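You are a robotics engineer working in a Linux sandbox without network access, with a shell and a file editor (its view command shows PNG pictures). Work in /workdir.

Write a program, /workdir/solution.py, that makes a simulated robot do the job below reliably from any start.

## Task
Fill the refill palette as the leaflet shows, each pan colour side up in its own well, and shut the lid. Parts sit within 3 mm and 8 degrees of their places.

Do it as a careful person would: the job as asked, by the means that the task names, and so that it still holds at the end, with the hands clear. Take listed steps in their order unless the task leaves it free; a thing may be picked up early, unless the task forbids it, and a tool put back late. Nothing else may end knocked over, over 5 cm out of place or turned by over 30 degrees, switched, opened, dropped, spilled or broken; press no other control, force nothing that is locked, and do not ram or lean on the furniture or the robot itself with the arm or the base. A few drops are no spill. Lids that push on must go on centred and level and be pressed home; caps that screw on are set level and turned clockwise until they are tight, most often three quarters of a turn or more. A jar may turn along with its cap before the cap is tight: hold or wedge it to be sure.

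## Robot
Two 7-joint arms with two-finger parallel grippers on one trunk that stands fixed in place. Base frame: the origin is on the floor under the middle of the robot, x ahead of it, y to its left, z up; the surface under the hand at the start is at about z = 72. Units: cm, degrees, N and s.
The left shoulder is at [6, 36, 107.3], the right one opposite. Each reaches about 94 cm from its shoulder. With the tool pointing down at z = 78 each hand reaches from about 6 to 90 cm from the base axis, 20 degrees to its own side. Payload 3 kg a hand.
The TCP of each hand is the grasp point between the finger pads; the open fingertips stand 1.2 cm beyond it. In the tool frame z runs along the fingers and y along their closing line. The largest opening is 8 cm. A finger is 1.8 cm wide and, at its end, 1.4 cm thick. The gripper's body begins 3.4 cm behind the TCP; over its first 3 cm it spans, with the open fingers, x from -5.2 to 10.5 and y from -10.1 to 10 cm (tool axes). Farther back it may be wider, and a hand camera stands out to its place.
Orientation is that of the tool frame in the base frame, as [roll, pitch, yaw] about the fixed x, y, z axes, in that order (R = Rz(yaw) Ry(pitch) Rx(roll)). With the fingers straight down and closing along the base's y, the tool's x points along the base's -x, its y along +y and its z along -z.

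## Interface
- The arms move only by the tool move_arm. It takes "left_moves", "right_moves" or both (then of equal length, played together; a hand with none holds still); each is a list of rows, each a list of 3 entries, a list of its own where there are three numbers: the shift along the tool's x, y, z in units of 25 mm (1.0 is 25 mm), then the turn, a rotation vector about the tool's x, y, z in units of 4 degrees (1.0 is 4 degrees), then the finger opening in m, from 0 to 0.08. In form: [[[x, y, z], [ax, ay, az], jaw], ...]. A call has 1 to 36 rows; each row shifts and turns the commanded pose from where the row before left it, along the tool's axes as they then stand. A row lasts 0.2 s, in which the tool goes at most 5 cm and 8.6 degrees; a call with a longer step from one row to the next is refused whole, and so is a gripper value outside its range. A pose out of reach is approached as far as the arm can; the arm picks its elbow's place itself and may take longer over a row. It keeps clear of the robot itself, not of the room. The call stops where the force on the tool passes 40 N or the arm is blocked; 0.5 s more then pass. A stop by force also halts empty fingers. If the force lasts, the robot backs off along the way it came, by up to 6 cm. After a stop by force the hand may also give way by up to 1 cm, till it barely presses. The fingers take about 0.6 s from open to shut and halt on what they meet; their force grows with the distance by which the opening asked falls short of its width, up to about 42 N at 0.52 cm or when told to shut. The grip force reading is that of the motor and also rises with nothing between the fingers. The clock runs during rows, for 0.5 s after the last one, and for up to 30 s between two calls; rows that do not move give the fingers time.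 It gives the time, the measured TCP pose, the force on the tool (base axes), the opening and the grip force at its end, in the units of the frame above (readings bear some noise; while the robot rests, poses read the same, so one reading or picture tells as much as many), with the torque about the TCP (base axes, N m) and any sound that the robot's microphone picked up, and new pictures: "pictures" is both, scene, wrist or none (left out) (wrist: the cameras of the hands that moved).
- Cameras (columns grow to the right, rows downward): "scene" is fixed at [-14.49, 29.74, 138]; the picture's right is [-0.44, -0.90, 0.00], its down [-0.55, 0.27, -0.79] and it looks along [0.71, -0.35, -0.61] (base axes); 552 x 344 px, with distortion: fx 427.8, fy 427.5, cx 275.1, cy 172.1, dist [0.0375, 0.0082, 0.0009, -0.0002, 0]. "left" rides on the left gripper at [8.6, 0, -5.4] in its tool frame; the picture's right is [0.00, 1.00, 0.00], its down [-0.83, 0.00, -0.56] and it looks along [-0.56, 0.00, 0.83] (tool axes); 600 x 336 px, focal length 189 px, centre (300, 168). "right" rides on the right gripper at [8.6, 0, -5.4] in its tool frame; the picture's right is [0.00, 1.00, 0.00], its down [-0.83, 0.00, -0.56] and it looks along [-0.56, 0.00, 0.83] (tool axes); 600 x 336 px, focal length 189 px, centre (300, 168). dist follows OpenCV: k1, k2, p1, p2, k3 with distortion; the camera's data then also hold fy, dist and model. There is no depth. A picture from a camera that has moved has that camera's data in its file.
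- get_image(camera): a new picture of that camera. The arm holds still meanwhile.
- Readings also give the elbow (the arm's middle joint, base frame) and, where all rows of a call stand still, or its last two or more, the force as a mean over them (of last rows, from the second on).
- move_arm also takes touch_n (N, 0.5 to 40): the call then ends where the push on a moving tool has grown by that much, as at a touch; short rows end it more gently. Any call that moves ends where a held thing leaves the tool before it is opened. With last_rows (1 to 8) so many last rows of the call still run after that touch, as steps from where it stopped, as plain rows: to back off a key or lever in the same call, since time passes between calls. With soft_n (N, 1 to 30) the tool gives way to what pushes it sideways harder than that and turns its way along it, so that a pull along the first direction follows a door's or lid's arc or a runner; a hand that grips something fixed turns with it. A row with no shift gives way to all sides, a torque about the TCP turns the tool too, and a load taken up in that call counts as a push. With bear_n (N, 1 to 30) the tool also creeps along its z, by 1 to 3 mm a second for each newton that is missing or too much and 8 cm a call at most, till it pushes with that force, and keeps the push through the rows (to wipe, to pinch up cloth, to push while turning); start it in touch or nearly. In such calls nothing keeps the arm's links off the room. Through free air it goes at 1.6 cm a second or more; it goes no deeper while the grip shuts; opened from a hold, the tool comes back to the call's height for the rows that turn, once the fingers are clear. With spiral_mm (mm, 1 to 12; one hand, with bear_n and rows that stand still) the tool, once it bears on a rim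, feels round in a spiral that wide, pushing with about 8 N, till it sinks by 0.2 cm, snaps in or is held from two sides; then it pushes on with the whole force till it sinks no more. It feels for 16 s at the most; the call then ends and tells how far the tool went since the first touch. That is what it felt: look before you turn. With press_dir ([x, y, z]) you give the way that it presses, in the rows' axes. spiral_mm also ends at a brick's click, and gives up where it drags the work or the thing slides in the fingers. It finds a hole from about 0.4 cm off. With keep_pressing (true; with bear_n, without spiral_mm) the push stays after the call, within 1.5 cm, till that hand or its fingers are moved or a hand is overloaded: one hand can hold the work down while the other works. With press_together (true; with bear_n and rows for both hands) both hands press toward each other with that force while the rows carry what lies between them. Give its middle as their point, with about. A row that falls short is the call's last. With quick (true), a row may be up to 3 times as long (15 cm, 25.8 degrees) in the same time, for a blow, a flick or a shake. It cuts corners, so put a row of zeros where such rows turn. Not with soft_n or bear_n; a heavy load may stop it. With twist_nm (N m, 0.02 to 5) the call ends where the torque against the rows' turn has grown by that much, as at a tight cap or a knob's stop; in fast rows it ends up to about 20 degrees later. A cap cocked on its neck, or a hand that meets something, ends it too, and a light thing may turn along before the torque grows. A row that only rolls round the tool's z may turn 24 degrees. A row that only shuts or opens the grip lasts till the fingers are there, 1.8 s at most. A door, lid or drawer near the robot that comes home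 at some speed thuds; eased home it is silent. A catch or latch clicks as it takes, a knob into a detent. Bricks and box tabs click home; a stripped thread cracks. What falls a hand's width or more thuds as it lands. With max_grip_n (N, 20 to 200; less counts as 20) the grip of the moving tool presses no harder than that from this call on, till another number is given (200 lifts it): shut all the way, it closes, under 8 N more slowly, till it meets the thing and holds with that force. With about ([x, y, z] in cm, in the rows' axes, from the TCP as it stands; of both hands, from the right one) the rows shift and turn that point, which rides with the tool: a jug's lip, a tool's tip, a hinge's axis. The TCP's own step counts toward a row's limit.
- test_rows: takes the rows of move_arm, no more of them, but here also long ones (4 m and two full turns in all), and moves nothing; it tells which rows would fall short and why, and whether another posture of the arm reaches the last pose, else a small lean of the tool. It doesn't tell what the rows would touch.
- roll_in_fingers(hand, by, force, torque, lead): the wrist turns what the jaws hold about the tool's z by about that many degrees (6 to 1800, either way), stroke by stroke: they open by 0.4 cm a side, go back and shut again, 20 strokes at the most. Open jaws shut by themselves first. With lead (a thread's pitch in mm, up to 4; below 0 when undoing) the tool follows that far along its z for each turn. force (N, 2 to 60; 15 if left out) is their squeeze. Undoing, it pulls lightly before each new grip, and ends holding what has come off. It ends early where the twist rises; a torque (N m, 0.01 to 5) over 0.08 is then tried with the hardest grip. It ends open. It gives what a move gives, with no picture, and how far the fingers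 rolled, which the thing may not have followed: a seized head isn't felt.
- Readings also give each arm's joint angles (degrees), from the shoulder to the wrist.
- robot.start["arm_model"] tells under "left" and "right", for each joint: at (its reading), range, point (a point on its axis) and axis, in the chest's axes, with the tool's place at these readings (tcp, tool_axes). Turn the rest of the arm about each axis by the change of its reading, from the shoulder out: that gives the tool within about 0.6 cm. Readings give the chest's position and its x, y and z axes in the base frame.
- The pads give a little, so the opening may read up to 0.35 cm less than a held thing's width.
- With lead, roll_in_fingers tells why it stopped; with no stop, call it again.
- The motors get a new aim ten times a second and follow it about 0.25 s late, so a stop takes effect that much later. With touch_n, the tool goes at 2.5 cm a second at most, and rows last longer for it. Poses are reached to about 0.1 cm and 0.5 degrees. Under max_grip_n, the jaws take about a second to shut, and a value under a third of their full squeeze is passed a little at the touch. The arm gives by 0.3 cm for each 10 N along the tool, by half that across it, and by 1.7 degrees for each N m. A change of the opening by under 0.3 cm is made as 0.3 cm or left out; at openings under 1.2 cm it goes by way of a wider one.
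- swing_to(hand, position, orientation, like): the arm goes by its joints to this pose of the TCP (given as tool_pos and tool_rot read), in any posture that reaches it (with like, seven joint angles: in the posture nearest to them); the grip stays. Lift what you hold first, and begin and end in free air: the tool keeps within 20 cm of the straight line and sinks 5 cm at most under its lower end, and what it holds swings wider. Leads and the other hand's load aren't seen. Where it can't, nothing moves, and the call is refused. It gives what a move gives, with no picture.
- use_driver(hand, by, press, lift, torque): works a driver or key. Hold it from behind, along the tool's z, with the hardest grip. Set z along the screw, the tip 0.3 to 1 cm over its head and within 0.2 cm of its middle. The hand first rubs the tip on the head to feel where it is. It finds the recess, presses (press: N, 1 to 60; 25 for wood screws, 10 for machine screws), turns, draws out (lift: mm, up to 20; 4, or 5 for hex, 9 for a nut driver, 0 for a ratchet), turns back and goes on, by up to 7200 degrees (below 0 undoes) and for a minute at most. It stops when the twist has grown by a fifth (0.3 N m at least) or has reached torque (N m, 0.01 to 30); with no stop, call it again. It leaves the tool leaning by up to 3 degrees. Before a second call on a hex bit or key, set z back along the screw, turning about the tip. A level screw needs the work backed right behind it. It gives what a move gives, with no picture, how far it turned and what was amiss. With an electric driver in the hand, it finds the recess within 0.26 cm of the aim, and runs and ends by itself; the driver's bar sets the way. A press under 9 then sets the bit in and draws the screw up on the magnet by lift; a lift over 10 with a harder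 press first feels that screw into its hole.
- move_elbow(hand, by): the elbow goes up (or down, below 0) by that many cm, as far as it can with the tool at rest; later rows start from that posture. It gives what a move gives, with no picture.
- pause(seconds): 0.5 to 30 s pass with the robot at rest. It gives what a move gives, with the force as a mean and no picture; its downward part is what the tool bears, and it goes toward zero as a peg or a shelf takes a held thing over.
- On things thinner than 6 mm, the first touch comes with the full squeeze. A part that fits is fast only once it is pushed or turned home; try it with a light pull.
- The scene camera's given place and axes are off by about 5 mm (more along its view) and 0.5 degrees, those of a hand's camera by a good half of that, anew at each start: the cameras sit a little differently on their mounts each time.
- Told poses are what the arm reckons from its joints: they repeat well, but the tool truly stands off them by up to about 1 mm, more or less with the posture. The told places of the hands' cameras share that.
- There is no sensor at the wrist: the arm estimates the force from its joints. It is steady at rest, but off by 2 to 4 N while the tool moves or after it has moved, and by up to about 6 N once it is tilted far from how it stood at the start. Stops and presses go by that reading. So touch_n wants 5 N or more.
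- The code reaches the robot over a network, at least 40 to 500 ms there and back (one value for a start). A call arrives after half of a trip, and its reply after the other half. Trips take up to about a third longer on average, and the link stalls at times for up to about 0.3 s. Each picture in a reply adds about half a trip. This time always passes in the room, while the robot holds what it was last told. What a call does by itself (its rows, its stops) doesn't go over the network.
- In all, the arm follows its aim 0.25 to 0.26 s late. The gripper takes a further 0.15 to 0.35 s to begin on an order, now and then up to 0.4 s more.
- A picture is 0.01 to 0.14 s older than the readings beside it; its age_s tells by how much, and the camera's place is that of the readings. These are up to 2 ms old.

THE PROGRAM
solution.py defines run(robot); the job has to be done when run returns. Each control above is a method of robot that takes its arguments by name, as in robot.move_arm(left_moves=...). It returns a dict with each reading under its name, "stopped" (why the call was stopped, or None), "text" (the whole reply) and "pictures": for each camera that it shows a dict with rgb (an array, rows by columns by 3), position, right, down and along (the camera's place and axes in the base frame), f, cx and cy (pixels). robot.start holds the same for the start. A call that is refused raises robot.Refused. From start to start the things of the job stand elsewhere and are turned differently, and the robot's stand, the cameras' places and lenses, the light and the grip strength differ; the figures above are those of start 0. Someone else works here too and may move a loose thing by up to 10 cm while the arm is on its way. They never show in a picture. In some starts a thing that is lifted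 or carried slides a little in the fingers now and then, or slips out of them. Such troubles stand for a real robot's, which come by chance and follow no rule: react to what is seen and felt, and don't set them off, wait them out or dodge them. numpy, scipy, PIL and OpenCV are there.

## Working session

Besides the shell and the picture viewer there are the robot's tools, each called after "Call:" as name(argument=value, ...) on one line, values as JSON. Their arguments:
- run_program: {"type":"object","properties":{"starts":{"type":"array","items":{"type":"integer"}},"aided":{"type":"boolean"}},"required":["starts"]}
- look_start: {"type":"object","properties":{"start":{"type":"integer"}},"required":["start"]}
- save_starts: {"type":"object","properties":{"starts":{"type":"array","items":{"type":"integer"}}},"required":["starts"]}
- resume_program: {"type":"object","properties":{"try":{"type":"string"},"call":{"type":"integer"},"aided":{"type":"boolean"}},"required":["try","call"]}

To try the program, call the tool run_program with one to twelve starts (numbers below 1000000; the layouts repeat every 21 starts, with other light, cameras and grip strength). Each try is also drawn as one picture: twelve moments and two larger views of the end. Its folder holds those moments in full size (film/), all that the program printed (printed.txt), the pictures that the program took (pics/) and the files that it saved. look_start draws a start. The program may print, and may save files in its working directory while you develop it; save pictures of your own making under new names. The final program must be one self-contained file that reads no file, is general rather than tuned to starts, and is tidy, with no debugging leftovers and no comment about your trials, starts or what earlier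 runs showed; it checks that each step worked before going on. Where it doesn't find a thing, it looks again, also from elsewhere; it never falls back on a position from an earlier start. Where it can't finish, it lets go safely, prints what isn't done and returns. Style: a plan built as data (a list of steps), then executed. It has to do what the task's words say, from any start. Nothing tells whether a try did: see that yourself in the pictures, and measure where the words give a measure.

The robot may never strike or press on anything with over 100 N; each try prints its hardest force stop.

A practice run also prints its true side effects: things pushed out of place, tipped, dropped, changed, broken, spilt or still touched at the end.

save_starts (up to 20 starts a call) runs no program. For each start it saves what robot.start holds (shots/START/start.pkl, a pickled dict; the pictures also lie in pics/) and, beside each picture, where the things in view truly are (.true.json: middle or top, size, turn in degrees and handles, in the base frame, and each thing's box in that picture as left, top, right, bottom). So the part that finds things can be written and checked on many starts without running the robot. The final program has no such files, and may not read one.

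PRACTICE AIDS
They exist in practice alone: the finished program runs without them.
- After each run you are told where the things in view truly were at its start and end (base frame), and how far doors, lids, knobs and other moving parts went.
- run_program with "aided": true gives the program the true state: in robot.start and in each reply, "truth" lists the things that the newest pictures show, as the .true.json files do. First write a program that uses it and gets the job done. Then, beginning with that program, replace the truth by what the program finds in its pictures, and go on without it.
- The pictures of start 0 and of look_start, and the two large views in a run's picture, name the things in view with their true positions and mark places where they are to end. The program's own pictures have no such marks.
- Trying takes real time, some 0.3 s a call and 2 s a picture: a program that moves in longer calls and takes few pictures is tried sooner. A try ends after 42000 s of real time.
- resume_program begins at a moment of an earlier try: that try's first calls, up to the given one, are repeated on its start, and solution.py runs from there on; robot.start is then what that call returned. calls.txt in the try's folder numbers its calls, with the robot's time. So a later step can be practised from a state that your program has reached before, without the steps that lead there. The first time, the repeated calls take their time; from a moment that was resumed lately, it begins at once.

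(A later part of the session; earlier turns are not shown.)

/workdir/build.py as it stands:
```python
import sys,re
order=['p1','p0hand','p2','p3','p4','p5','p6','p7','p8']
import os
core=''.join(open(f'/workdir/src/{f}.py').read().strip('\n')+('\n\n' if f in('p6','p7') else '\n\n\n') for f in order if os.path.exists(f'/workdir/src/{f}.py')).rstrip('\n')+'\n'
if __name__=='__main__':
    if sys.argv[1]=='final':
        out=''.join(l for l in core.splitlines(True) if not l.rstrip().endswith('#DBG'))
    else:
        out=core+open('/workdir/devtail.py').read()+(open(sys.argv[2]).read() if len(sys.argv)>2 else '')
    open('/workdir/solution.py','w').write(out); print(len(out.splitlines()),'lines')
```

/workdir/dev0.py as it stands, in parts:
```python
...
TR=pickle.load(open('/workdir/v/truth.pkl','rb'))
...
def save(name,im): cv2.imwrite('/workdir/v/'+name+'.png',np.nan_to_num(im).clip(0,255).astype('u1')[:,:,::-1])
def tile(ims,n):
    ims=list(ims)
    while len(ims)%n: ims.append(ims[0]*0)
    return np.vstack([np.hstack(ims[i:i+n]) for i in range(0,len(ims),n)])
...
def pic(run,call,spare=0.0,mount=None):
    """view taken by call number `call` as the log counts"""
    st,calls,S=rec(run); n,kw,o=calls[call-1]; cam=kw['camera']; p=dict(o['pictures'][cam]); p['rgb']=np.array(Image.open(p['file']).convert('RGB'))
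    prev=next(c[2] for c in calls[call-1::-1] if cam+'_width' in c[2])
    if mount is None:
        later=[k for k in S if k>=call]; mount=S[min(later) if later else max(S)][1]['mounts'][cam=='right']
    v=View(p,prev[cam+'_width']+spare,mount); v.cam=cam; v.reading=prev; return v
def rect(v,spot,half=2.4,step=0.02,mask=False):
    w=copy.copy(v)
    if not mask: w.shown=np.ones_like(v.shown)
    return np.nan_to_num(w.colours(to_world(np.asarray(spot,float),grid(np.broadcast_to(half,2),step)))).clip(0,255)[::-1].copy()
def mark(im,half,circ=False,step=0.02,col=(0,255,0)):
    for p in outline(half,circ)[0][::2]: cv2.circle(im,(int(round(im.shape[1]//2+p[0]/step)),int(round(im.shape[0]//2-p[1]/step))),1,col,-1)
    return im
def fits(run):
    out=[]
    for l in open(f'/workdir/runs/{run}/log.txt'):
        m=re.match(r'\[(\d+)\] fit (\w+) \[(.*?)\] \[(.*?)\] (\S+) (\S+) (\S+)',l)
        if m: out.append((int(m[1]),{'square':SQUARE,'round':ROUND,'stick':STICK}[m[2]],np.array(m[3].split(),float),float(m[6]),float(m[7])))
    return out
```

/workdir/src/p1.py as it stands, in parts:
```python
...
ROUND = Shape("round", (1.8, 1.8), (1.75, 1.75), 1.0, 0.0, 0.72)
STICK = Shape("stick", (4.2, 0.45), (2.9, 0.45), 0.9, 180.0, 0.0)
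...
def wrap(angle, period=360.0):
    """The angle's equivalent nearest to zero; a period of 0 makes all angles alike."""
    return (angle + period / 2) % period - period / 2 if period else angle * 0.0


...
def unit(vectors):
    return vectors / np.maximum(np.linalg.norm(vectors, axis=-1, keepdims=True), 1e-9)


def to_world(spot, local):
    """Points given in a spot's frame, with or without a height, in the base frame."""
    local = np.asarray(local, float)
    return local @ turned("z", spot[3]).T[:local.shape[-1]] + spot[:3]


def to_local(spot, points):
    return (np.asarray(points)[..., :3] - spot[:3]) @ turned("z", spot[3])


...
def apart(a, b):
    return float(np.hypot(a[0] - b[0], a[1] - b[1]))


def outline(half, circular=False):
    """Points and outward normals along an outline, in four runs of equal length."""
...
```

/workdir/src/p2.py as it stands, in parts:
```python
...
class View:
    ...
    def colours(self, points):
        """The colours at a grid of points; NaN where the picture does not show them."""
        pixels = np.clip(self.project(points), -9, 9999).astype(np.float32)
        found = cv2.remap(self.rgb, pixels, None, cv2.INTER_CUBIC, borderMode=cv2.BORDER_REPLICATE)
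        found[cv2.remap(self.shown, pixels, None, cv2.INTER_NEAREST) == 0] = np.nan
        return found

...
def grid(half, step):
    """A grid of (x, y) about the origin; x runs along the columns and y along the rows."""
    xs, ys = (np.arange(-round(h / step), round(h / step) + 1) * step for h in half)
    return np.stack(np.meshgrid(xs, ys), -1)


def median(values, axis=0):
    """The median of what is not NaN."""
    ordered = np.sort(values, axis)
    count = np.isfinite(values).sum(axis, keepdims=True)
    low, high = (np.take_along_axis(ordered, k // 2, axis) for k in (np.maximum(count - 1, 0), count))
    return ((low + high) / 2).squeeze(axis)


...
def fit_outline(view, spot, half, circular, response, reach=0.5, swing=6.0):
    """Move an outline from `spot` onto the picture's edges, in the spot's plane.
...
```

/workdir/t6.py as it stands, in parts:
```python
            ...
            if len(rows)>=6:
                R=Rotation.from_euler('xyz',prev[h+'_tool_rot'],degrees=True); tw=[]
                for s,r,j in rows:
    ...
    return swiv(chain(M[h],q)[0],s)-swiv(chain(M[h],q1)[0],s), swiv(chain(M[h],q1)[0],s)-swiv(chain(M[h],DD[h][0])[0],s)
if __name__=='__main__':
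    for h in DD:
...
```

```bash
cd /workdir && ls runs shots | tr '\n' ' '; python t6.py 2>&1 | head -2; python - <<'E'
from dev0 import *
print(type(TR), list(TR.keys())[:30]); print({k:v for k,v in list(TR[18].items())[:30]} if isinstance(TR[18],dict) else TR[18][:3])
E
./lg 010_start18 0 2000 'SEAT|STAGE|TROUBLE|left the' | head -70
```

```text
runs: 002_start5 003_start1 004_start1 005_start1 006_start0 006_start10 006_start2 006_start3 006_start4 006_start5 006_start6 006_start7 006_start8 006_start9 007_start1 007_start11 007_start12 007_start13 007_start14 007_start15 007_start16 007_start17 007_start18 007_start19 008_start0 008_start7 009_start0 009_start1 009_start2 009_start3 009_start4 009_start5 009_start6 009_start7 009_start8 009_start9 010_start18 011_start18 011_start3  shots: 0 1 10 11 12 13 14 15 16 17 18 19 2 3 4 5 6 7 8 9 left 364 drift [ 5.74 13.87 79.38] plain pinv err [0.25 0.85 2.14]
right 66 drift [ 6.17 11.24 25.67] plain pinv err [0.24 0.75 1.08]
<class 'dict'> [0, 1, 2, 3, 4, 5, 6, 7, 8, 9, 10, 11, 12, 13, 14, 15, 16, 17, 18, 19]
{'refill': {'name': 'refill palette', 'centre': [53.3, -8.5, 72.6], 'size': [25.6, 15.2, 1.2], 'yaw': 177.0, 'tilt': 0, 'foot_top_z': [72.0, 73.1]}, 'white': {'name': 'white eyeshadow pan', 'centre': [79.7, 7.2, 72.5], 'size': [2.6, 2.6, 1.0], 'yaw': -32.0, 'tilt': 0, 'foot_top_z': [72.0, 73.0]}, 'yellow': {'name': 'yellow eyeshadow pan', 'centre': [82.9, 14.9, 72.5], 'size': [2.6, 2.6, 1.0], 'yaw': -131.0, 'tilt': 0, 'foot_top_z': [72.0, 73.0]}, 'orange': {'name': 'orange eyeshadow pan', 'centre': [70.5, 10.7, 72.5], 'size': [2.6, 2.6, 1.0], 'yaw': -93.0, 'tilt': 0, 'foot_top_z': [72.0, 73.0]}, 'red': {'name': 'red eyeshadow pan', 'centre': [83.1, -1.2, 72.5], 'size': [2.6, 2.6, 1.0], 'yaw': 19.0, 'tilt': 0, 'foot_top_z':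 [72.0, 73.0]}, 'pink': {'name': 'pink eyeshadow pan', 'centre': [58.7, 18.9, 72.5], 'size': [2.6, 2.6, 1.0], 'yaw': 99.0, 'tilt': 0, 'foot_top_z': [72.0, 73.0]}, 'brown': {'name': 'brown eyeshadow pan', 'centre': [62.5, 9.0, 72.5], 'size': [2.6, 2.6, 1.0], 'yaw': 103.0, 'tilt': 0, 'foot_top_z': [72.0, 73.0]}, 'green': {'name': 'green eyeshadow pan', 'centre': [61.0, 14.0, 72.5], 'size': [2.6, 2.6, 1.0], 'yaw': 156.0, 'tilt': 0, 'foot_top_z': [72.0, 73.0]}, 'teal': {'name': 'teal eyeshadow pan', 'centre': [72.6, 5.0, 72.5], 'size': [2.6, 2.6, 1.0], 'yaw': -180.0, 'tilt': 0, 'foot_top_z': [72.0, 73.0]}, 'blue': {'name': 'blue eyeshadow pan', 'centre': [75.5, -17.4, 72.5], 'size': [2.6, 2.6, 1.0], 'yaw': -95.0, 'tilt': 0, 'foot_top_z': [72.0, 73.0]}, 'purple': {'name': 'purple eyeshadow pan', 'centre': [53.0, 14.5, 72.5], 'size': [2.6, 2.6, 1.0], 'yaw': -82.0, 'tilt': 0, 'foot_top_z': [72.0, 73.0]}, 'grey': {'name': 'grey eyeshadow pan', 'centre': [85.2, 9.3, 72.5], 'size': [2.6, 2.6, 1.0], 'yaw': 80.0, 'tilt': 0, 'foot_top_z': [72.0, 73.0]}, 'black': {'name': 'black eyeshadow pan', 'centre': [67.2, 16.2, 72.5], 'size': [2.6, 2.6, 1.0], 'yaw': 157.0, 'tilt': 0, 'foot_top_z': [72.0, 73.0]}, 'highlighter': {'name': 'highlighter pan', 'centre': [52.5, 8.2, 72.5], 'size': [3.6, 3.6, 1.0], 'yaw': 138.0, 'tilt': 0, 'foot_top_z': [72.0, 73.0]}, 'rose': {'name': 'rose blush pan', 'centre': [34.5, -0.3, 72.5], 'size': [3.6, 3.6, 1.0], 'yaw': -66.0, 'tilt': 0, 'foot_top_z': [72.0, 73.0]}, 'peach': {'name': 'peach blush pan', 'centre': [25.0, 0.4, 72.5], 'size': [3.6, 3.6, 1.0], 'yaw': 113.0, 'tilt': 0, 'foot_top_z': [72.0, 73.0]}}
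[29] SEAT white pan left G-8,0.4 [79.55 7.45 73.89 150. -8.] [63.3 -13.86 74.54 86.74 -8.] 11.21
[33] TROUBLE set the white pan into its well it was not where it had been
[33] SEAT white pan left G-8,0.4 [79.4 7.45 73.89 150. -8.] [63.3 -13.86 74.54 86.74 -8.] 11.08
[37] TROUBLE set the white pan into its well it was not where it had been
[37] SEAT white pan left G-8,0.4 [79.55 7.45 73.89 150. -8.] [63.3 -13.86 74.54 86.74 -8.] 11.21
[41] TROUBLE set the white pan into its well it was not where it had been
[41] SEAT white pan left G-8,0.4 [79.4 7.45 73.89 150. -8.] [63.3 -13.86 74.54 86.74 -8.] 11.08
[45] TROUBLE set the white pan into its well it was not where it had been
[45] SEAT white pan left G-8,0.4 [79.4 7.45 73.89 150. -8.] [63.3 -13.86 74.54 86.74 -8.] 11.08
[49] TROUBLE set the white pan into its well it was not where it had been
[49] SEAT white pan left G-8,0.4 [79.4 7.45 73.89 150. -8.] [63.3 -13.86 74.54 86.74 -8.] 11.08
[53] TROUBLE set the white pan into its well it was not where it had been
[53] SEAT white pan left G-8,0.4 [79.55 7.45 73.89 150. -8.] [63.3 -13.86 74.54 86.74 -8.] 11.21
[57] TROUBLE set the white pan into its well it was not where it had been
[57] SEAT white pan left G-8,0.4 [79.4 7.45 73.89 150. -8.] [63.3 -13.86 74.54 86.74 -8.] 11.08
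[61] TROUBLE set the white pan into its well it was not where it had been
[61] SEAT yellow pan left G-8,0.4 [82.59 15.31 73.89 140. -8.] [59.2 -13.63 74.54 86.74 -8.] 9.62
[73] TROUBLE set the yellow pan into its well the palette is not where it was
[78] SEAT yellow pan left G-8,0.4 [82.6 15.31 73.89 140.17 -8.] [66.14 -14.22 74.54 80.74 -8.] 9.72
[82] TROUBLE set the yellow pan into its well it was not where it had been
[82] SEAT yellow pan left G-8,0.4 [82.75 15.31 73.89 140. -8.] [66.14 -14.22 74.54 80.74 -8.] 9.74
[102] SEAT orange pan left G-8,0.4 [70.6 11.25 73.89 90. -8.] [61.95 -13.37 74.54 79.31 -8.] 8.91
[127] STAGE red pan right G28,0 0 [83.2 -1.15 73.76 380. 28.] [66. 4. 73.76 340. 28.] 22.10
[143] TROUBLE set the red pan into its well it was not where it had been
[143] STAGE red pan right G28,0 0 [83.2 -1.15 73.76 380. 28.] [66. 4. 73.76 340. 28.] 22.10
[147] TROUBLE set the red pan into its well it was not where it had been
[147] STAGE red pan right G28,0 0 [83.2 -1.15 73.76 380. 28.] [66. 4. 73.76 340. 28.] 22.10
[151] TROUBLE set the red pan into its well it was not where it had been
[151] STAGE red pan right G28,0 0 [83.2 -1.15 73.76 380. 28.] [66. 4. 73.76 340. 28.] 22.10
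[163] SEAT red pan left G-8,0.4 [66.09 4.44 73.89 70. -8.] [57.93 -12.62 74.54 79.32 -8.] 13.49
[164] TROUBLE set the red pan into its well the right hand was stopped: stopped in row 21 (right hand): the arm was blocked (forearm on something outside)
[164] SEAT red pan left G-8,0.4 [66.09 4.44 73.89 70. -8.] [57.93 -12.62 74.54 79.32 -8.] 13.49
[165] TROUBLE set the red pan into its well the right hand was stopped: stopped in row 2 (right hand): the arm was blocked (forearm on something outside)
[165] SEAT red pan left G-8,0.4 [66.09 4.44 73.89 70. -8.] [57.93 -12.62 74.54 79.32 -8.] 13.49
[166] TROUBLE set the red pan into its well the right hand was stopped: stopped in row 2 (right hand): the arm was blocked (forearm on something outside)
[166] SEAT red pan left G-8,0.4 [66.09 4.44 73.89 70. -8.] [57.93 -12.62 74.54 79.32 -8.] 13.49
[167] TROUBLE set the red pan into its well the right hand was stopped: stopped in row 2 (right hand): the arm was blocked (forearm on something outside)
[167] SEAT red pan left G-8,0.4 [66.09 4.44 73.89 70. -8.] [57.93 -12.62 74.54 79.32 -8.] 13.49
[168] TROUBLE set the red pan into its well the right hand was stopped: stopped in row 2 (right hand): the arm was blocked (forearm on something outside)
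[168] SEAT pink pan left G-8,0.4 [58.83 19.34 73.89 100. -8.] [53.91 -11.86 74.54 79.32 -8.] 13.08
[169] TROUBLE set the pink pan into its well the right hand was stopped: stopped in row 2 (right hand): the arm was blocked
[169] SEAT pink pan left G-8,0.4 [58.83 19.34 73.89 100. -8.] [53.91 -11.86 74.54 79.32 -8.] 13.08
[170] TROUBLE set the pink pan into its well the right hand was stopped: stopped in row 3 (right hand): the arm was blocked
[170] SEAT pink pan left G-8,0.4 [58.83 19.34 73.89 100. -8.] [53.91 -11.86 74.54 79.32 -8.] 13.08
[192] SEAT brown pan left G-8,0.4 [62.58 9.44 73.89 100. -8.] [49.91 -11.08 74.54 79.39 -8.] 10.37
[196] TROUBLE set the brown pan into its well it was not where it had been
[196] SEAT brown pan left G-8,0.4 [62.58 9.44 73.89 100. -8.] [49.91 -11.08 74.54 79.39 -8.] 10.37
[200] TROUBLE set the brown pan into its well it was not where it had been
[200] SEAT brown pan left G-8,0.4 [62.58 9.44 73.89 100. -8.] [49.91 -11.08 74.54 79.39 -8.] 10.37
[204] TROUBLE set the brown pan into its well it was not where it had been
[204] SEAT brown pan left G-8,0.4 [62.51 9.43 73.89 110. -8.] [49.91 -11.08 74.54 79.39 -8.] 10.54
[208] TROUBLE set the brown pan into its well it was not where it had been
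[208] SEAT brown pan left G-8,0.4 [62.58 9.44 73.89 100. -8.] [49.91 -11.08 74.54 79.39 -8.] 10.37
[212] TROUBLE set the brown pan into its well it was not where it had been
[212] SEAT brown pan left G-8,0.4 [62.58 9.59 73.89 100. -8.] [49.91 -11.08 74.54 79.39 -8.] 10.37
[216] TROUBLE set the brown pan into its well it was not where it had been
[216] SEAT brown pan left G-8,0.4 [62.58 9.59 73.89 100. -8.] [49.91 -11.08 74.54 79.39 -8.] 10.37
[220] TROUBLE set the brown pan into its well it was not where it had been
[220] SEAT brown pan left G-8,0.4 [62.51 9.43 73.89 110. -8.] [49.91 -11.08 74.54 79.39 -8.] 10.54
[224] TROUBLE set the brown pan into its well it was not where it had been
[224] SEAT green pan left G-8,0.4 [61.2 14.5 73.89 60. -8.] [70.79 -10.92 74.54 79.39 -8.] 11.77
[243] SEAT teal pan left G0,0 [72.7 5.15 73.78 90. 0.] [66.68 -10.58 74.43 79.39 0.] 5.37
[263] SEAT blue pan right G12,0 [75.4 -17.35 73.94 180. 12.] [62.69 -9.83 74.59 259.36 12.] 20.19
[283] SEAT purple pan left G0,0 [52.9 14.6 73.78 100. 0.] [58.87 -9.12 74.43 79.11 0.] 9.15
[294] play left 11 [58.53 -7.6 77.99 80.4 0.1] err [-0.34 1.52 -0.14 1.29 0.1] 1.92 [0.5, 0.9, -2.2] stopped in row 10 (left hand): the held thing left the tool t 496.40 sw -5.20 twist -4.68
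[294] TROUBLE set the purple pan into its well the part slipped out
[295] TROUBLE set the purple pan into its well the part slipped out
[325] TROUBLE set the purple pan into its well it was not to be seen
[339] TROUBLE set the purple pan into its well it was not to be seen
[354] TROUBLE set the purple pan into its well it was not to be seen
```

```bash
cd /workdir && python - <<'E'
from dev0 import *
F=fits('010_start18')
seen=set(); ims=[]
for c,sh,sp,q,g in F:
    v=pic('010_start18',c)
    w=v.reading[v.cam+'_width']; z=v.reading[v.cam+'_tool_pos'][2]
    key=(round(sp[0]),round(sp[1]),round(z),round(w))
    if key in seen: continue
    seen.add(key); print(c,sh.name,sp,q,g,v.cam,w,z, end=' | ' if len(seen)%2 else '\n')
E
```

```text
31 square [79.88  7.18 73.   57.47] 0.08 0.04 left 3.67 77.59 | 47 square [79.74  7.01 73.   56.96] 0.08 0.06 left 3.69 77.49
63 square [82.79 15.02 73.   49.09] 1.0 -0.06 left 3.71 77.6 | 70 square [ 83.   15.   73.  138.9] 0.0 0.06 left 2.51 73.88
73 square [ 59.22 -14.08  77.44  86.71] 0.33 -0.04 left 2.51 78.32 | 92 square [ 66.05 -14.5   77.36  81.13] 1.0 -0.05 left 2.51 78.3
104 square [70.55 10.79 73.   -3.02] 1.0 -0.04 left 3.71 77.72 | 109 square [70.54 10.81 73.   87.39] 0.92 -0.03 left 2.51 73.92
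112 square [ 61.96 -13.99  77.27  79.2 ] 0.58 0.0 left 2.51 78.19 | 141 square [83.08 -1.16 73.   17.9 ] 0.33 0.02 right 3.72 77.29
173 square [58.73 18.97 73.    9.22] 1.0 -0.03 left 3.8 77.58 | 179 square [58.68 18.93 73.   99.71] 0.67 -0.02 left 2.51 73.91
182 square [ 53.94 -12.2   77.29  79.87] 0.75 -0.05 left 2.51 78.2 | 194 square [62.09 11.44 73.   11.18] 0.25 0.01 left 3.71 77.5
198 square [62.05 11.46 73.   13.98] 0.33 0.02 left 6.17 77.64 | 202 square [62.08 11.42 73.   12.32] 0.25 -0.01 left 5.01 77.6
226 square [61.05 14.03 73.   65.68] 0.75 -0.03 left 3.8 77.62 | 231 square [61.03 14.08 73.   64.94] 0.58 -0.01 left 2.51 73.8
234 square [ 70.62 -11.37  77.35  79.16] 0.75 -0.04 left 2.51 78.15 | 245 square [72.66  5.05 73.    0.14] 1.0 -0.03 left 3.71 77.55
252 square [72.68  5.04 73.   90.02] 1.0 -0.03 left 2.51 73.77 | 255 square [ 66.69 -10.65  77.33  79.31] 1.0 -0.03 left 2.51 78.1
267 square [ 75.46 -17.38  73.    -4.81] 0.58 0.04 right 3.8 77.62 | 272 square [ 75.43 -17.39  73.   174.82] 0.67 0.02 right 2.51 73.97
275 square [ 62.65  -9.82  77.32 258.19] 0.33 0.02 right 2.51 78.29 | 286 square [52.97 14.58 73.    7.67] 1.0 -0.04 left 3.8 77.43
292 square [52.97 14.61 73.   98.09] 0.83 -0.03 left 2.51 73.77 | 399 square [85.15  9.31 73.   81.92] 0.58 -0.0 left 3.74 77.25
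411 square [74.05  4.06 73.   -8.66] 1.0 -0.03 left 3.73 77.53 | 416 square [74.07  4.06 73.   81.26] 1.0 -0.04 left 2.51 73.88
419 square [54.95 -8.45 77.35 79.21] 1.0 -0.03 left 2.51 78.23 | 427 square [67.24 16.27 73.   67.28] 1.0 -0.03 left 3.71 77.49
436 square [67.23 16.23 73.   67.48] 1.0 -0.04 left 2.51 73.83 | 439 square [50.96 -7.6  77.33 79.12] 1.0 -0.04 left 2.51 78.16
452 stick [ 24.84  16.82  72.9  115.1 ] 1.0 0.01 right 1.99 77.3 | 457 stick [ 24.85  16.78  72.9  295.51] 0.92 0.01 right 0.91 73.65
461 stick [ 68.02  -3.14  77.36 349.44] 0.67 0.0 right 0.91 78.11 | 510 stick [ 32.87   9.94  72.9  138.65] 1.0 0.01 left 1.99 77.5
515 stick [ 32.88   9.86  72.9  -39.25] 0.58 0.05 left 0.9 73.76 | 518 stick [ 68.4   -3.63  77.21 -10.85] 0.0 0.01 left 0.9 78.07
575 stick [ 33.09  10.02  72.9  134.89] 1.0 0.02 left 2.04 77.41 | 804 stick [ 68.33  -3.28  73.55 169.47] 0.83 -0.0 left 1.7 78.19
922 round [52.54  8.22 73.   -0.  ] 0.75 -0.05 left 4.71 77.45 | 928 round [52.59  8.23 73.   75.1 ] 0.83 -0.04 left 3.43 73.79
931 round [70.73 -7.08 77.46 78.6 ] 0.42 -0.06 left 3.43 78.25 | 996 round [70.36 -7.17 77.36 79.2 ] 1.0 -0.0 left 3.43 78.17
1053 round [52.67  8.19 73.   -0.  ] 0.83 -0.04 left 4.67 77.53 | 1228 round [54.92  6.1  73.    0.  ] 0.67 -0.03 left 4.99 77.44
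1233 round [54.94  6.17 73.   74.8 ] 0.92 -0.04 left 3.43 73.8 | 1237 round [34.57 -0.22 73.   -0.  ] 0.67 -0.04 left 4.71 77.51
1246 round [34.65 -0.19 73.   74.9 ] 0.42 -0.04 left 3.41 73.82 | 1249 round [64.68 -6.03 77.28 79.1 ] 1.0 -0.04 left 3.41 78.1
1262 round [34.87 -0.29 73.    0.  ] 0.75 -0.04 left 4.67 77.45 | 1605 round [ 64.74  -5.97  73.65 169.4 ] 1.0 -0.04 left 3.93 78.18
1607 round [24.98  0.49 73.   -0.  ] 0.0 -0.02 left 4.73 77.34 | 1616 round [24.95  0.54 73.   74.5 ] 0.33 0.02 left 3.41 73.84
1619 round [59.02 -4.8  77.33 79.6 ] 1.0 -0.03 left 3.41 78.17 | 1675 round [25.35  0.5  73.   -0.  ] 0.67 -0.06 left 4.75 77.5
1689 round [ 59.01  -4.85  73.65 169.29] 0.92 -0.04 left 3.93 77.83 | 1691 round [ 34.78 -14.87  73.     0.  ] 1.0 -0.04 left 4.72 77.34
1698 round [ 34.86 -14.88  73.   105.2 ] 1.0 -0.04 left 3.43 73.82 | 1701 round [53.45 -3.89 77.2  79.2 ] 0.92 -0.04 left 3.43 78.02
1708 round [ 53.37  -3.77  73.65 169.29] 1.0 -0.05 left 3.93 78.14 | 
```

```bash
cd /workdir && python - <<'E'
from dev0 import *
F={c:(sh,sp) for c,sh,sp,q,g in fits('010_start18')}
ims=[]
for c in (31,63,104,141,173,194,226,267,399,427,922,1607):
    sh,sp=F[c]; v=pic('010_start18',c)
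    im=rect(v,sp,2.7,0.02); mark(im,sh.half,sh is ROUND)
    d=unit(to_local(sp,v.position)[:2]); cv2.line(im,(135,135),(int(135+30*d[0]),int(135-30*d[1])),(0,255,255),1)
    cv2.putText(im,str(c),(3,14),0,0.5,(255,255,255)); ims.append(im)
save('a',tile(ims,4))
E
```

```text
(no output)
```

View /workdir/v/a.png

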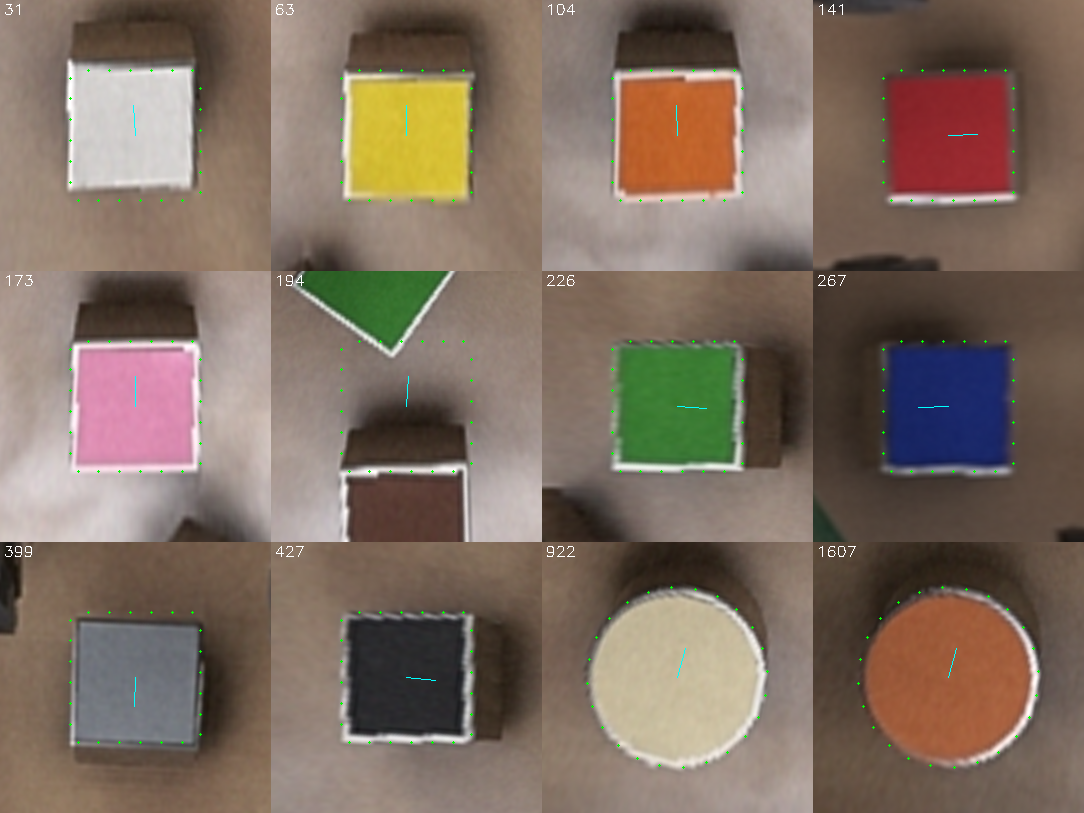

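```bash
cd /workdir && cat > t7.py <<'E'
from dev0 import *
F=fits('010_start18')
seen=set(); CASES=[]
for c,sh,sp,q,g in F:
    v=pic('010_start18',c)
    w=v.reading[v.cam+'_width']; z=v.reading[v.cam+'_tool_pos'][2]
    key=(round(sp[0]),round(sp[1]),round(z),round(w))
    if key in seen or c in(194,198,202): continue
    seen.add(key); held=abs(w-2*sh.half[1])<0.25
    CASES.append((c,sh,sp,pic('010_start18',c,1.2 if held else 0),held))
def face_edge(face,strips,back=10,tol=0.25):
    slope=np.linalg.norm(ndimage.gaussian_filter1d(strips,2.0,axis=1,order=1),axis=-1)
    unlike=np.linalg.norm(np.roll(strips,back,axis=1)-face,axis=-1)/(tol*face.mean()+15)
    return slope*np.exp(-unlike**2)*10/(face.mean()+60)
def fit2(v,sh,spot,reach=0.4):
    face=median(v.colours(to_world(spot,outline(np.multiply(sh.face,0.4))[0][None]))[0])
    half=sh.face if sh is STICK else np.subtract(sh.half,0.1)
    return fit_outline(v,spot,half,sh is ROUND,lambda s:face_edge(face,s),reach,8.0 if sh.period else 0.0)
if __name__=='__main__':
  rng=np.random.default_rng(0); ims=[]
  for c,sh,sp,v,held in CASES:
    R=[fit2(v,sh,sp+np.r_[rng.uniform(-.15,.15,2),0,rng.uniform(-4,4)]) for _ in range(4)]
    S=np.array([r[0] for r in R]); tcp=np.array(v.reading[v.cam+'_tool_pos']); ax=Rotation.from_euler('xyz',v.reading[v.cam+'_tool_rot'],degrees=True).as_matrix()
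    s=np.median(S,0); hd=np.degrees(np.arctan2(ax[0,1],-ax[1,1]))
    t=[np.array(x['centre'][:2]) for x in TR[18].values() if apart(x['centre'],s)<0.6]
    print(c,sh.name[:2],'H' if held else '-',s[:2],'%.1f'%wrap(s[3]-hd,sh.period),'sd',S.std(0)[[0,1,3]],'q %.2f g %.2f'%(min(r[1] for r in R),np.mean([r[2] for r in R])), 'tool',((s[:3]-tcp)@ax)[:2] if held else '', 'T' ,s[:2]-t[0] if t else '')
    im=rect(v,s,(2.4,2.4),0.03); mark(im,sh.face if sh is STICK else np.subtract(sh.half,0.1),sh is ROUND,0.03); cv2.putText(im,str(c),(3,14),0,0.5,(255,255,255)); ims.append(im)
  save('a',tile(ims,9))
E
python t7.py
```

```text
31 sq - [79.67  7.19] -3.2 sd [0.   0.   0.03] q 0.58 g 0.03 tool  T [-0.03 -0.01]
47 sq - [79.66  7.21] -2.6 sd [0.   0.   0.02] q 1.00 g 0.02 tool  T [-0.04  0.01]
63 sq - [82.86 15.03] -2.6 sd [0.   0.   0.01] q 0.50 g -0.00 tool  T [-0.04  0.13]
70 sq H [82.81 15.  ] -1.0 sd [0.   0.   0.08] q 0.33 g 0.02 tool [-0.31 -0.03] T [-0.09  0.1 ]
73 sq H [ 59.2  -14.13] -1.5 sd [0.   0.   0.07] q 0.75 g -0.03 tool [-0.36  0.02] T 
92 sq H [ 66.03 -14.58] 0.6 sd [0.04 0.   0.68] q 0.42 g -0.02 tool [-0.22  0.01] T 
104 sq - [70.55 10.79] -3.2 sd [0.   0.01 0.13] q 0.17 g -0.05 tool  T [0.05 0.09]
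109 sq H [70.54 10.81] -0.0 sd [0.02 0.   0.1 ] q 0.17 g -0.05 tool [-0.19  0.01] T [0.04 0.11]
112 sq H [ 61.95 -14.01] -0.4 sd [0.   0.   0.08] q 0.67 g -0.01 tool [-0.48  0.03] T 
141 sq - [83.09 -1.17] -1.0 sd [0.   0.   0.02] q 0.83 g -0.02 tool  T [-0.01  0.03]
173 sq - [58.72 19.02] -0.3 sd [0.03 0.01 0.44] q 0.42 g 0.02 tool  T [0.02 0.12]
179 sq H [58.66 18.91] -1.0 sd [0.03 0.   0.38] q 0.25 g -0.01 tool [-0.26  0.  ] T [-0.04  0.01]
182 sq H [ 53.9  -12.25] -0.1 sd [0.   0.   0.14] q 0.58 g -0.02 tool [-0.24 -0.01] T 
206 sq - [61.96 11.43] -6.8 sd [0.01 0.01 0.16] q 0.00 g -0.00 tool  T 
226 sq - [61.03 14.03] 5.9 sd [0.   0.   0.01] q 0.75 g -0.04 tool  T [0.03 0.03]
231 sq H [61.01 14.11] 0.3 sd [0.01 0.   0.59] q 0.50 g -0.01 tool [-0.2  -0.01] T [0.01 0.11]
234 sq H [ 70.66 -11.43] 0.5 sd [0.02 0.01 0.35] q 0.42 g -0.01 tool [-0.25  0.07] T 
245 sq - [72.65  5.05] 0.1 sd [0.01 0.01 0.11] q 0.00 g -0.04 tool  T [0.05 0.05]
252 sq H [72.7   5.04] -0.1 sd [0.   0.   0.05] q 0.17 g -0.02 tool [-0.06  0.  ] T [0.1  0.04]
255 sq H [ 66.63 -10.69] 0.2 sd [0.   0.   0.11] q 0.42 g 0.01 tool [-0.13 -0.04] T 
267 sq - [ 75.46 -17.38] -5.3 sd [0.   0.   0.01] q 1.00 g 0.00 tool  T [-0.04  0.02]
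272 sq H [ 75.45 -17.4 ] -1.0 sd [0.   0.   0.08] q 0.33 g -0.01 tool [-0.16 -0.01] T [-0.05 -0.  ]
275 sq H [62.71 -9.83] -0.0 sd [0.01 0.   0.1 ] q 0.67 g 0.00 tool [-0.11 -0.  ] T 
286 sq - [52.97 14.61] -2.2 sd [0.01 0.02 0.22] q 0.08 g -0.04 tool  T [-0.03  0.11]
292 sq H [52.96 14.61] 1.4 sd [0.   0.01 0.08] q 0.25 g -0.04 tool [0.08 0.01] T [-0.04  0.11]
399 sq - [85.28  9.27] -0.9 sd [0.03 0.02 0.55] q 0.00 g 0.01 tool  T [ 0.08 -0.03]
411 sq - [74.01  4.14] 0.7 sd [0.   0.   0.02] q 0.50 g 0.01 tool  T 
416 sq H [74.06  4.06] -0.0 sd [0.01 0.03 0.04] q 0.17 g -0.03 tool [0.07 0.02] T 
419 sq H [54.9 -8.5] -0.2 sd [0.   0.   0.05] q 0.42 g 0.01 tool [ 0.05 -0.03] T 
427 sq - [67.24 16.27] 7.1 sd [0.   0.   0.02] q 1.00 g -0.05 tool  T [0.04 0.07]
436 sq H [67.24 16.28] 1.2 sd [0.02 0.02 0.64] q 0.25 g -0.01 tool [ 0.07 -0.01] T [0.04 0.08]
439 sq H [50.96 -7.59] -0.1 sd [0.   0.   0.07] q 0.17 g -0.04 tool [0.05 0.03] T 
452 st - [24.85 16.79] 0.1 sd [0.08 0.16 0.02] q 0.00 g 0.02 tool  T 
457 st H [24.84 16.79] 0.5 sd [0.06 0.12 0.03] q 0.00 g 0.00 tool [-0.    0.02] T 
461 st H [68.07 -3.15] 0.5 sd [0.   0.01 0.25] q 0.75 g 0.04 tool [0.01 0.03] T 
510 st - [32.9   9.91] 3.5 sd [0.05 0.05 0.06] q 0.17 g 0.02 tool  T 
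515 st H [32.83  9.95] -0.2 sd [0.01 0.01 0.44] q 0.33 g 0.00 tool [-0.26  0.02] T 
518 st H [68.21 -3.6 ] 0.4 sd [0.1  0.03 0.11] q 0.08 g 0.01 tool [-0.36  0.01] T 
575 st - [33.01 10.09] -2.1 sd [0.   0.   0.13] q 0.83 g -0.00 tool  T 
804 st - [68.31 -3.31] 0.2 sd [0.   0.01 0.06] q 0.17 g 0.03 tool  T 
922 ro - [52.55  8.21] -0.0 sd [0.   0.02 1.14] q 0.08 g 0.05 tool  T [0.05 0.01]
928 ro H [52.56  8.26] -0.0 sd [0.01 0.02 2.77] q 0.08 g 0.03 tool [ 0.06 -0.02] T [0.06 0.06]
931 ro H [70.68 -7.12] 0.0 sd [0.03 0.02 2.55] q 0.42 g 0.01 tool [ 0.11 -0.02] T 
996 ro H [70.35 -7.17] -0.0 sd [0.01 0.01 0.74] q 0.25 g 0.09 tool [-0.05 -0.01] T 
1053 ro - [52.67  8.18] -0.0 sd [0.   0.02 2.31] q 0.00 g 0.06 tool  T [ 0.17 -0.02]
1228 ro - [54.93  6.09] -0.0 sd [0.   0.01 1.29] q 0.00 g 0.06 tool  T 
1233 ro H [54.92  6.22] -0.0 sd [0.01 0.02 1.75] q 0.33 g 0.03 tool [0.11 0.  ] T 
1237 ro - [34.53 -0.18] -0.0 sd [0.01 0.   1.46] q 0.67 g -0.01 tool  T [0.03 0.12]
1246 ro H [34.61 -0.18] 0.0 sd [0.01 0.01 1.91] q 0.58 g -0.03 tool [ 0.01 -0.06] T [0.11 0.12]
1249 ro H [64.67 -6.07] 0.0 sd [0.   0.02 2.  ] q 0.33 g -0.03 tool [-0.12  0.02] T 
1262 ro - [34.85 -0.23] -0.0 sd [0.01 0.   2.06] q 0.75 g -0.00 tool  T [0.35 0.07]
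1605 ro - [64.74 -5.94] 0.0 sd [0.   0.01 1.47] q 0.33 g -0.05 tool  T 
1607 ro - [25.04  0.52] -0.0 sd [0.   0.02 2.43] q 0.58 g 0.02 tool  T [0.04 0.12]
1616 ro H [25.04  0.56] -0.0 sd [0.01 0.03 2.28] q 0.17 g -0.01 tool [0.08 0.  ] T [0.04 0.16]
1619 ro H [59.02 -4.8 ] -0.0 sd [0.   0.01 1.35] q 0.25 g -0.04 tool [-0.02 -0.  ] T 
1675 ro - [25.34  0.52] -0.0 sd [0.02 0.03 1.49] q 0.33 g 0.03 tool  T [0.34 0.12]
1689 ro - [59.03 -4.78] 0.0 sd [0.  0.  1.2] q 0.83 g -0.00 tool  T 
1691 ro - [ 34.78 -14.84] -0.0 sd [0.   0.01 1.32] q 0.00 g -0.05 tool  T 
1698 ro H [ 34.86 -14.87] -0.0 sd [0.   0.   2.93] q 0.00 g -0.06 tool [-0.03  0.02] T 
1701 ro H [53.45 -3.88] 0.0 sd [0.   0.   2.52] q 0.00 g -0.05 tool [-0.05 -0.  ] T 
1708 ro - [53.38 -3.7 ] 0.0 sd [0.01 0.03 1.4 ] q 0.58 g -0.03 tool  T 
```

```bash
cd /workdir && python - <<'E'
from t7 import *
import matplotlib; matplotlib.use('Agg'); import matplotlib.pyplot as plt
cs=[x for x in CASES if x[0] in (31,104,245,399,109,1691,452)]
fig,ax=plt.subplots(len(cs),4,figsize=(14,13))
for a,(c,sh,sp,v,held) in zip(ax,cs):
    s=fit2(v,sh,sp)[0]; half=sh.face if sh is STICK else np.subtract(sh.half,0.1)
    face=median(v.colours(to_world(s,outline(np.multiply(sh.face,0.4))[0][None]))[0])
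    p,n=outline(half,sh is ROUND); off=np.arange(-0.6,0.6,0.02); st=v.colours(to_world(s,p[:,None]+n[:,None]*off[:,None])); r=face_edge(face,st)
    for k in range(4):
        for j,col in enumerate('rgb'): a[k].plot(off,np.nanmean(st[k*12+3:k*12+9,:,j],0),col)
        a[k].plot(off,r[k*12+2:k*12+10].T*100,'k',lw=0.4); a[k].set_ylim(0,255); a[k].set_title('%d cam %.1f'%(c,n[k*12+6]@to_local(s,v.position)[:2]),fontsize=8); a[k].grid()
plt.tight_layout(); plt.savefig('v/a.png',dpi=75)
E
```

```text
Traceback (most recent call last):
  File "<stdin>", line 2, in <module>
ModuleNotFoundError: No module named 'matplotlib'
```

View /workdir/v/a.png

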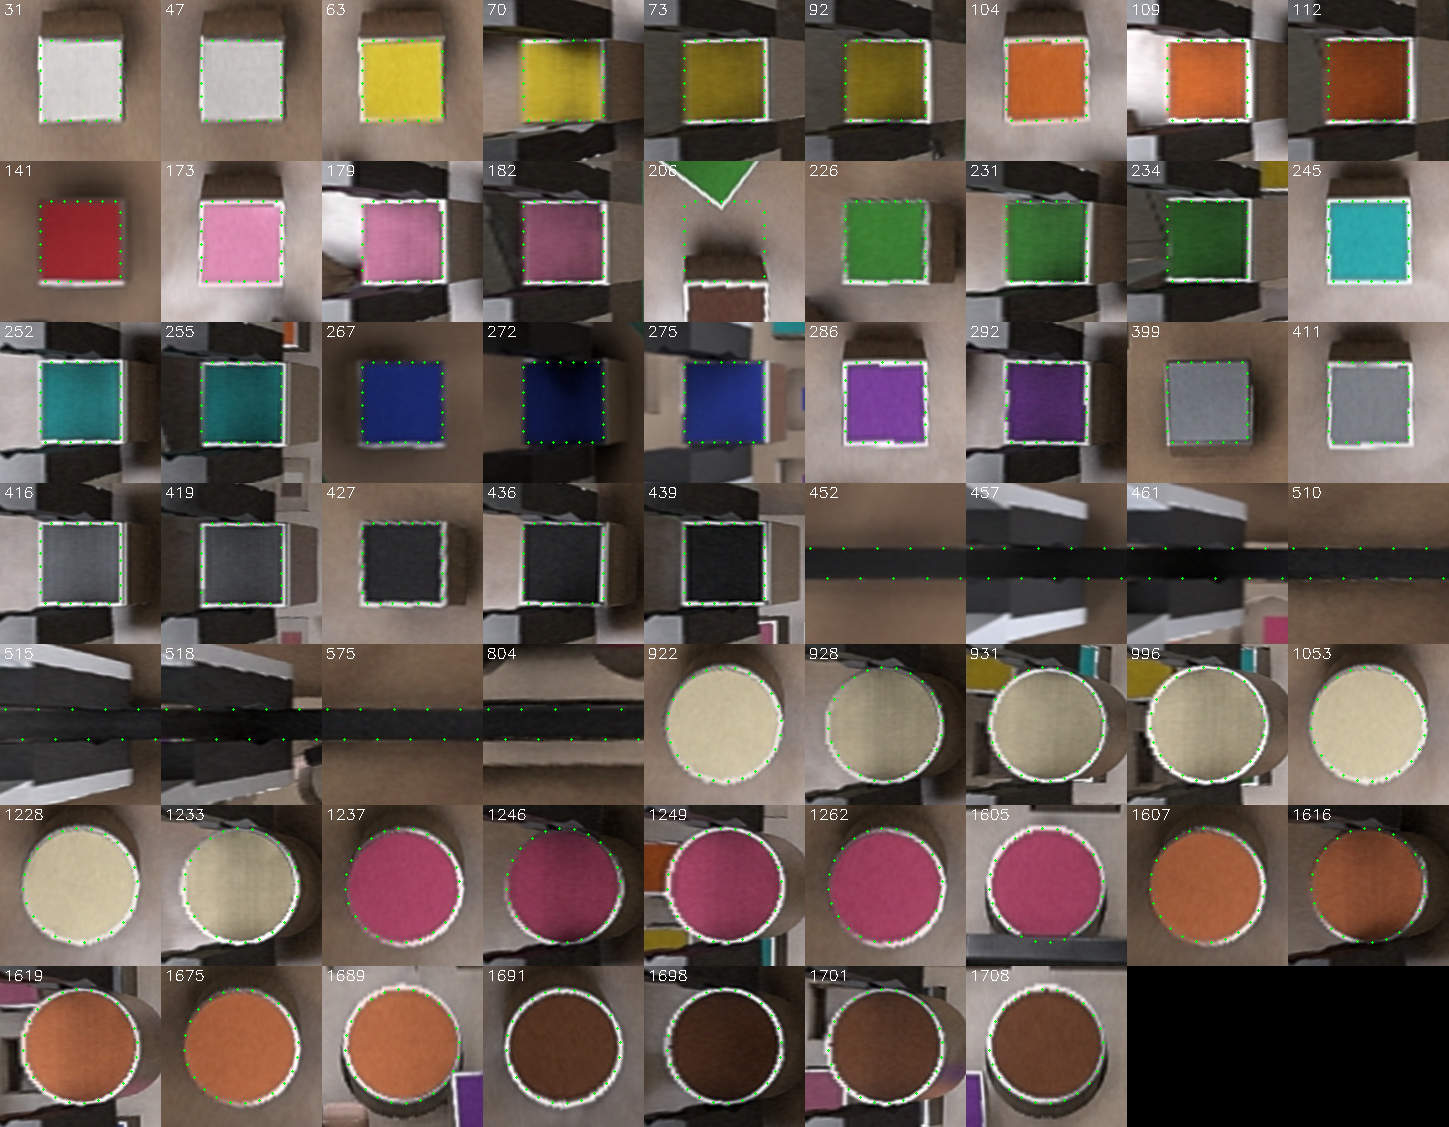

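```bash
cd /workdir && python - <<'E'
s=open('t7.py').read()
a=s.index('def face_edge'); b=s.index('def fit2')
s=s[:a]+'''def face_edge(face,strips):
    unlike=np.linalg.norm(strips-face,axis=-1)/(face.mean()+60)
    reached=ndimage.maximum_filter1d(np.nan_to_num(unlike),15,axis=1,origin=7)+0*unlike
    return ndimage.gaussian_filter1d(reached,2.0,axis=1,order=1)*10/(1+(np.roll(unlike,12,axis=1)/0.4)**4)
'''+s[b:]
s=s.replace("print(c,sh.name[:2]","(len(sys.argv)>1 or min(r[1] for r in R)<0.6 or held) and print(c,sh.name[:2]")
open('t7.py','w').write(s)
E
python t7.py
```

```text
47 sq - [79.66  7.22] -2.5 sd [0.   0.01 0.05] q 0.50 g 0.02 tool  T [-0.04  0.02]
63 sq - [82.82 15.08] -1.9 sd [0.03 0.03 0.17] q 0.50 g -0.01 tool  T [-0.08  0.18]
70 sq H [82.88 15.  ] 1.5 sd [0.04 0.05 1.39] q 0.33 g -0.01 tool [-0.36  0.01] T [-0.02  0.1 ]
73 sq H [ 59.21 -14.13] -0.4 sd [0.   0.   0.03] q 0.67 g -0.02 tool [-0.36  0.03] T 
92 sq H [ 66.04 -14.6 ] -0.2 sd [0.   0.   0.07] q 0.75 g -0.01 tool [-0.24  0.03] T 
109 sq H [70.54 10.81] 0.0 sd [0.   0.   0.01] q 1.00 g -0.04 tool [-0.18  0.01] T [0.04 0.11]
112 sq H [ 61.95 -14.01] -0.3 sd [0.   0.   0.03] q 0.83 g 0.00 tool [-0.47  0.03] T 
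173 sq - [58.73 18.95] -1.0 sd [0.   0.03 0.67] q 0.08 g -0.03 tool  T [0.03 0.05]
179 sq H [58.68 18.92] 0.1 sd [0.   0.   0.04] q 0.67 g -0.01 tool [-0.24  0.02] T [-0.02  0.02]
182 sq H [ 53.92 -12.28] 0.5 sd [0.   0.   0.03] q 1.00 g -0.01 tool [-0.26  0.02] T 
206 sq - [61.95 11.42] -6.7 sd [0.   0.   0.03] q 0.00 g -0.00 tool  T 
231 sq H [61.04 14.09] -0.2 sd [0.   0.   0.02] q 0.83 g -0.02 tool [-0.21  0.03] T [0.04 0.09]
234 sq H [ 70.62 -11.39] -0.0 sd [0.   0.   0.01] q 0.25 g -0.04 tool [-0.22  0.02] T 
252 sq H [72.67  5.05] -0.1 sd [0.   0.   0.01] q 1.00 g -0.03 tool [-0.05 -0.03] T [0.07 0.05]
255 sq H [ 66.69 -10.64] -0.2 sd [0. 0. 0.] q 0.75 g -0.03 tool [-0.07  0.01] T 
272 sq H [ 75.44 -17.41] -0.5 sd [0.   0.   0.02] q 0.17 g -0.01 tool [-0.15 -0.02] T [-0.06 -0.01]
275 sq H [62.74 -9.82] -0.5 sd [0.   0.   0.04] q 0.83 g 0.02 tool [-0.13 -0.03] T 
292 sq H [52.96 14.6 ] 1.2 sd [0.   0.   0.01] q 1.00 g -0.03 tool [0.07 0.01] T [-0.04  0.1 ]
399 sq - [85.31  9.32] 0.4 sd [0.03 0.01 0.75] q 0.33 g 0.01 tool  T [0.11 0.02]
416 sq H [74.06  4.07] -0.2 sd [0.   0.   0.01] q 1.00 g -0.04 tool [0.08 0.03] T 
419 sq H [54.95 -8.44] -0.2 sd [0.   0.   0.01] q 1.00 g -0.03 tool [0.12 0.01] T 
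436 sq H [67.23 16.24] -0.1 sd [0.   0.   0.01] q 1.00 g -0.04 tool [ 0.03 -0.01] T [0.03 0.04]
439 sq H [50.96 -7.59] -0.1 sd [0.   0.   0.01] q 1.00 g -0.04 tool [0.05 0.02] T 
452 st - [24.69 17.11] -0.0 sd [0.05 0.11 0.03] q 0.00 g 0.02 tool  T 
457 st H [24.83 16.82] 0.6 sd [0.02 0.05 0.8 ] q 0.00 g -0.02 tool [-0.03  0.03] T 
461 st H [68.06 -3.17] -0.5 sd [0.01 0.   0.11] q 0.42 g 0.06 tool [0.   0.05] T 
515 st H [32.77  9.99] 0.0 sd [0.03 0.   1.14] q 0.17 g -0.04 tool [-0.33  0.03] T 
518 st H [68.27 -3.62] 0.4 sd [0.09 0.03 0.17] q 0.00 g 0.02 tool [-0.3   0.01] T 
575 st - [32.92 10.14] -2.6 sd [0.08 0.08 0.04] q 0.00 g 0.00 tool  T 
922 ro - [52.52  8.3 ] -0.0 sd [0.   0.   1.14] q 0.50 g 0.01 tool  T [0.02 0.1 ]
928 ro H [52.53  8.25] -0.0 sd [0.   0.   2.77] q 0.50 g -0.00 tool [ 0.04 -0.04] T [0.03 0.05]
931 ro H [70.72 -7.06] 0.0 sd [0.   0.   2.55] q 0.75 g -0.06 tool [0.17 0.  ] T 
996 ro H [70.36 -7.15] -0.0 sd [0.   0.   0.74] q 1.00 g -0.01 tool [-0.03 -0.  ] T 
1053 ro - [52.65  8.27] -0.0 sd [0.   0.   2.31] q 0.50 g 0.01 tool  T [0.15 0.07]
1233 ro H [54.88  6.2 ] -0.0 sd [0.   0.02 1.75] q 0.50 g 0.00 tool [ 0.08 -0.03] T 
1237 ro - [34.53 -0.21] -0.0 sd [0.   0.   1.46] q 0.50 g -0.03 tool  T [0.03 0.09]
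1246 ro H [34.62 -0.18] 0.0 sd [0.01 0.   1.91] q 0.67 g -0.02 tool [ 0.01 -0.05] T [0.12 0.12]
1249 ro H [64.67 -6.03] 0.0 sd [0. 0. 2.] q 1.00 g -0.04 tool [-0.08  0.02] T 
1605 ro - [64.73 -5.96] 0.0 sd [0.   0.   1.47] q 0.50 g -0.05 tool  T 
1616 ro H [25.03  0.54] -0.0 sd [0.   0.   2.28] q 0.33 g -0.03 tool [ 0.05 -0.01] T [0.03 0.14]
1619 ro H [59.01 -4.79] -0.0 sd [0.   0.   1.35] q 1.00 g -0.03 tool [-0.01 -0.01] T 
1675 ro - [25.28  0.51] -0.0 sd [0.   0.   1.49] q 0.42 g -0.03 tool  T [0.28 0.11]
1689 ro - [59.   -4.84] 0.0 sd [0.  0.  1.2] q 0.58 g -0.05 tool  T 
1698 ro H [ 34.85 -14.87] -0.0 sd [0.   0.   2.93] q 1.00 g -0.05 tool [-0.03  0.02] T 
1701 ro H [53.44 -3.88] 0.0 sd [0.   0.   2.52] q 1.00 g -0.05 tool [-0.05 -0.01] T 
```

```bash
cd /workdir && python - <<'E'
from t7 import *
ims=[]
for c,sh,sp,v,held in CASES:
    if sh is not STICK: continue
    s=fit2(v,sh,sp)[0]; im=rect(v,s,(5.6,1.3),0.02,True); mark(im,sh.face); d=to_local(s,v.position)
    cv2.putText(im,'%d cam %s'%(c,d.round(1)),(3,14),0,0.5,(255,255,0)); ims.append(im)
    raw=cv2.resize(v.rgb[60:240,230:370],(101,131)); ims[-1]=np.hstack([im,raw])
save('a',tile(ims,2)*1.5)
E
```

```text
(no output)
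```

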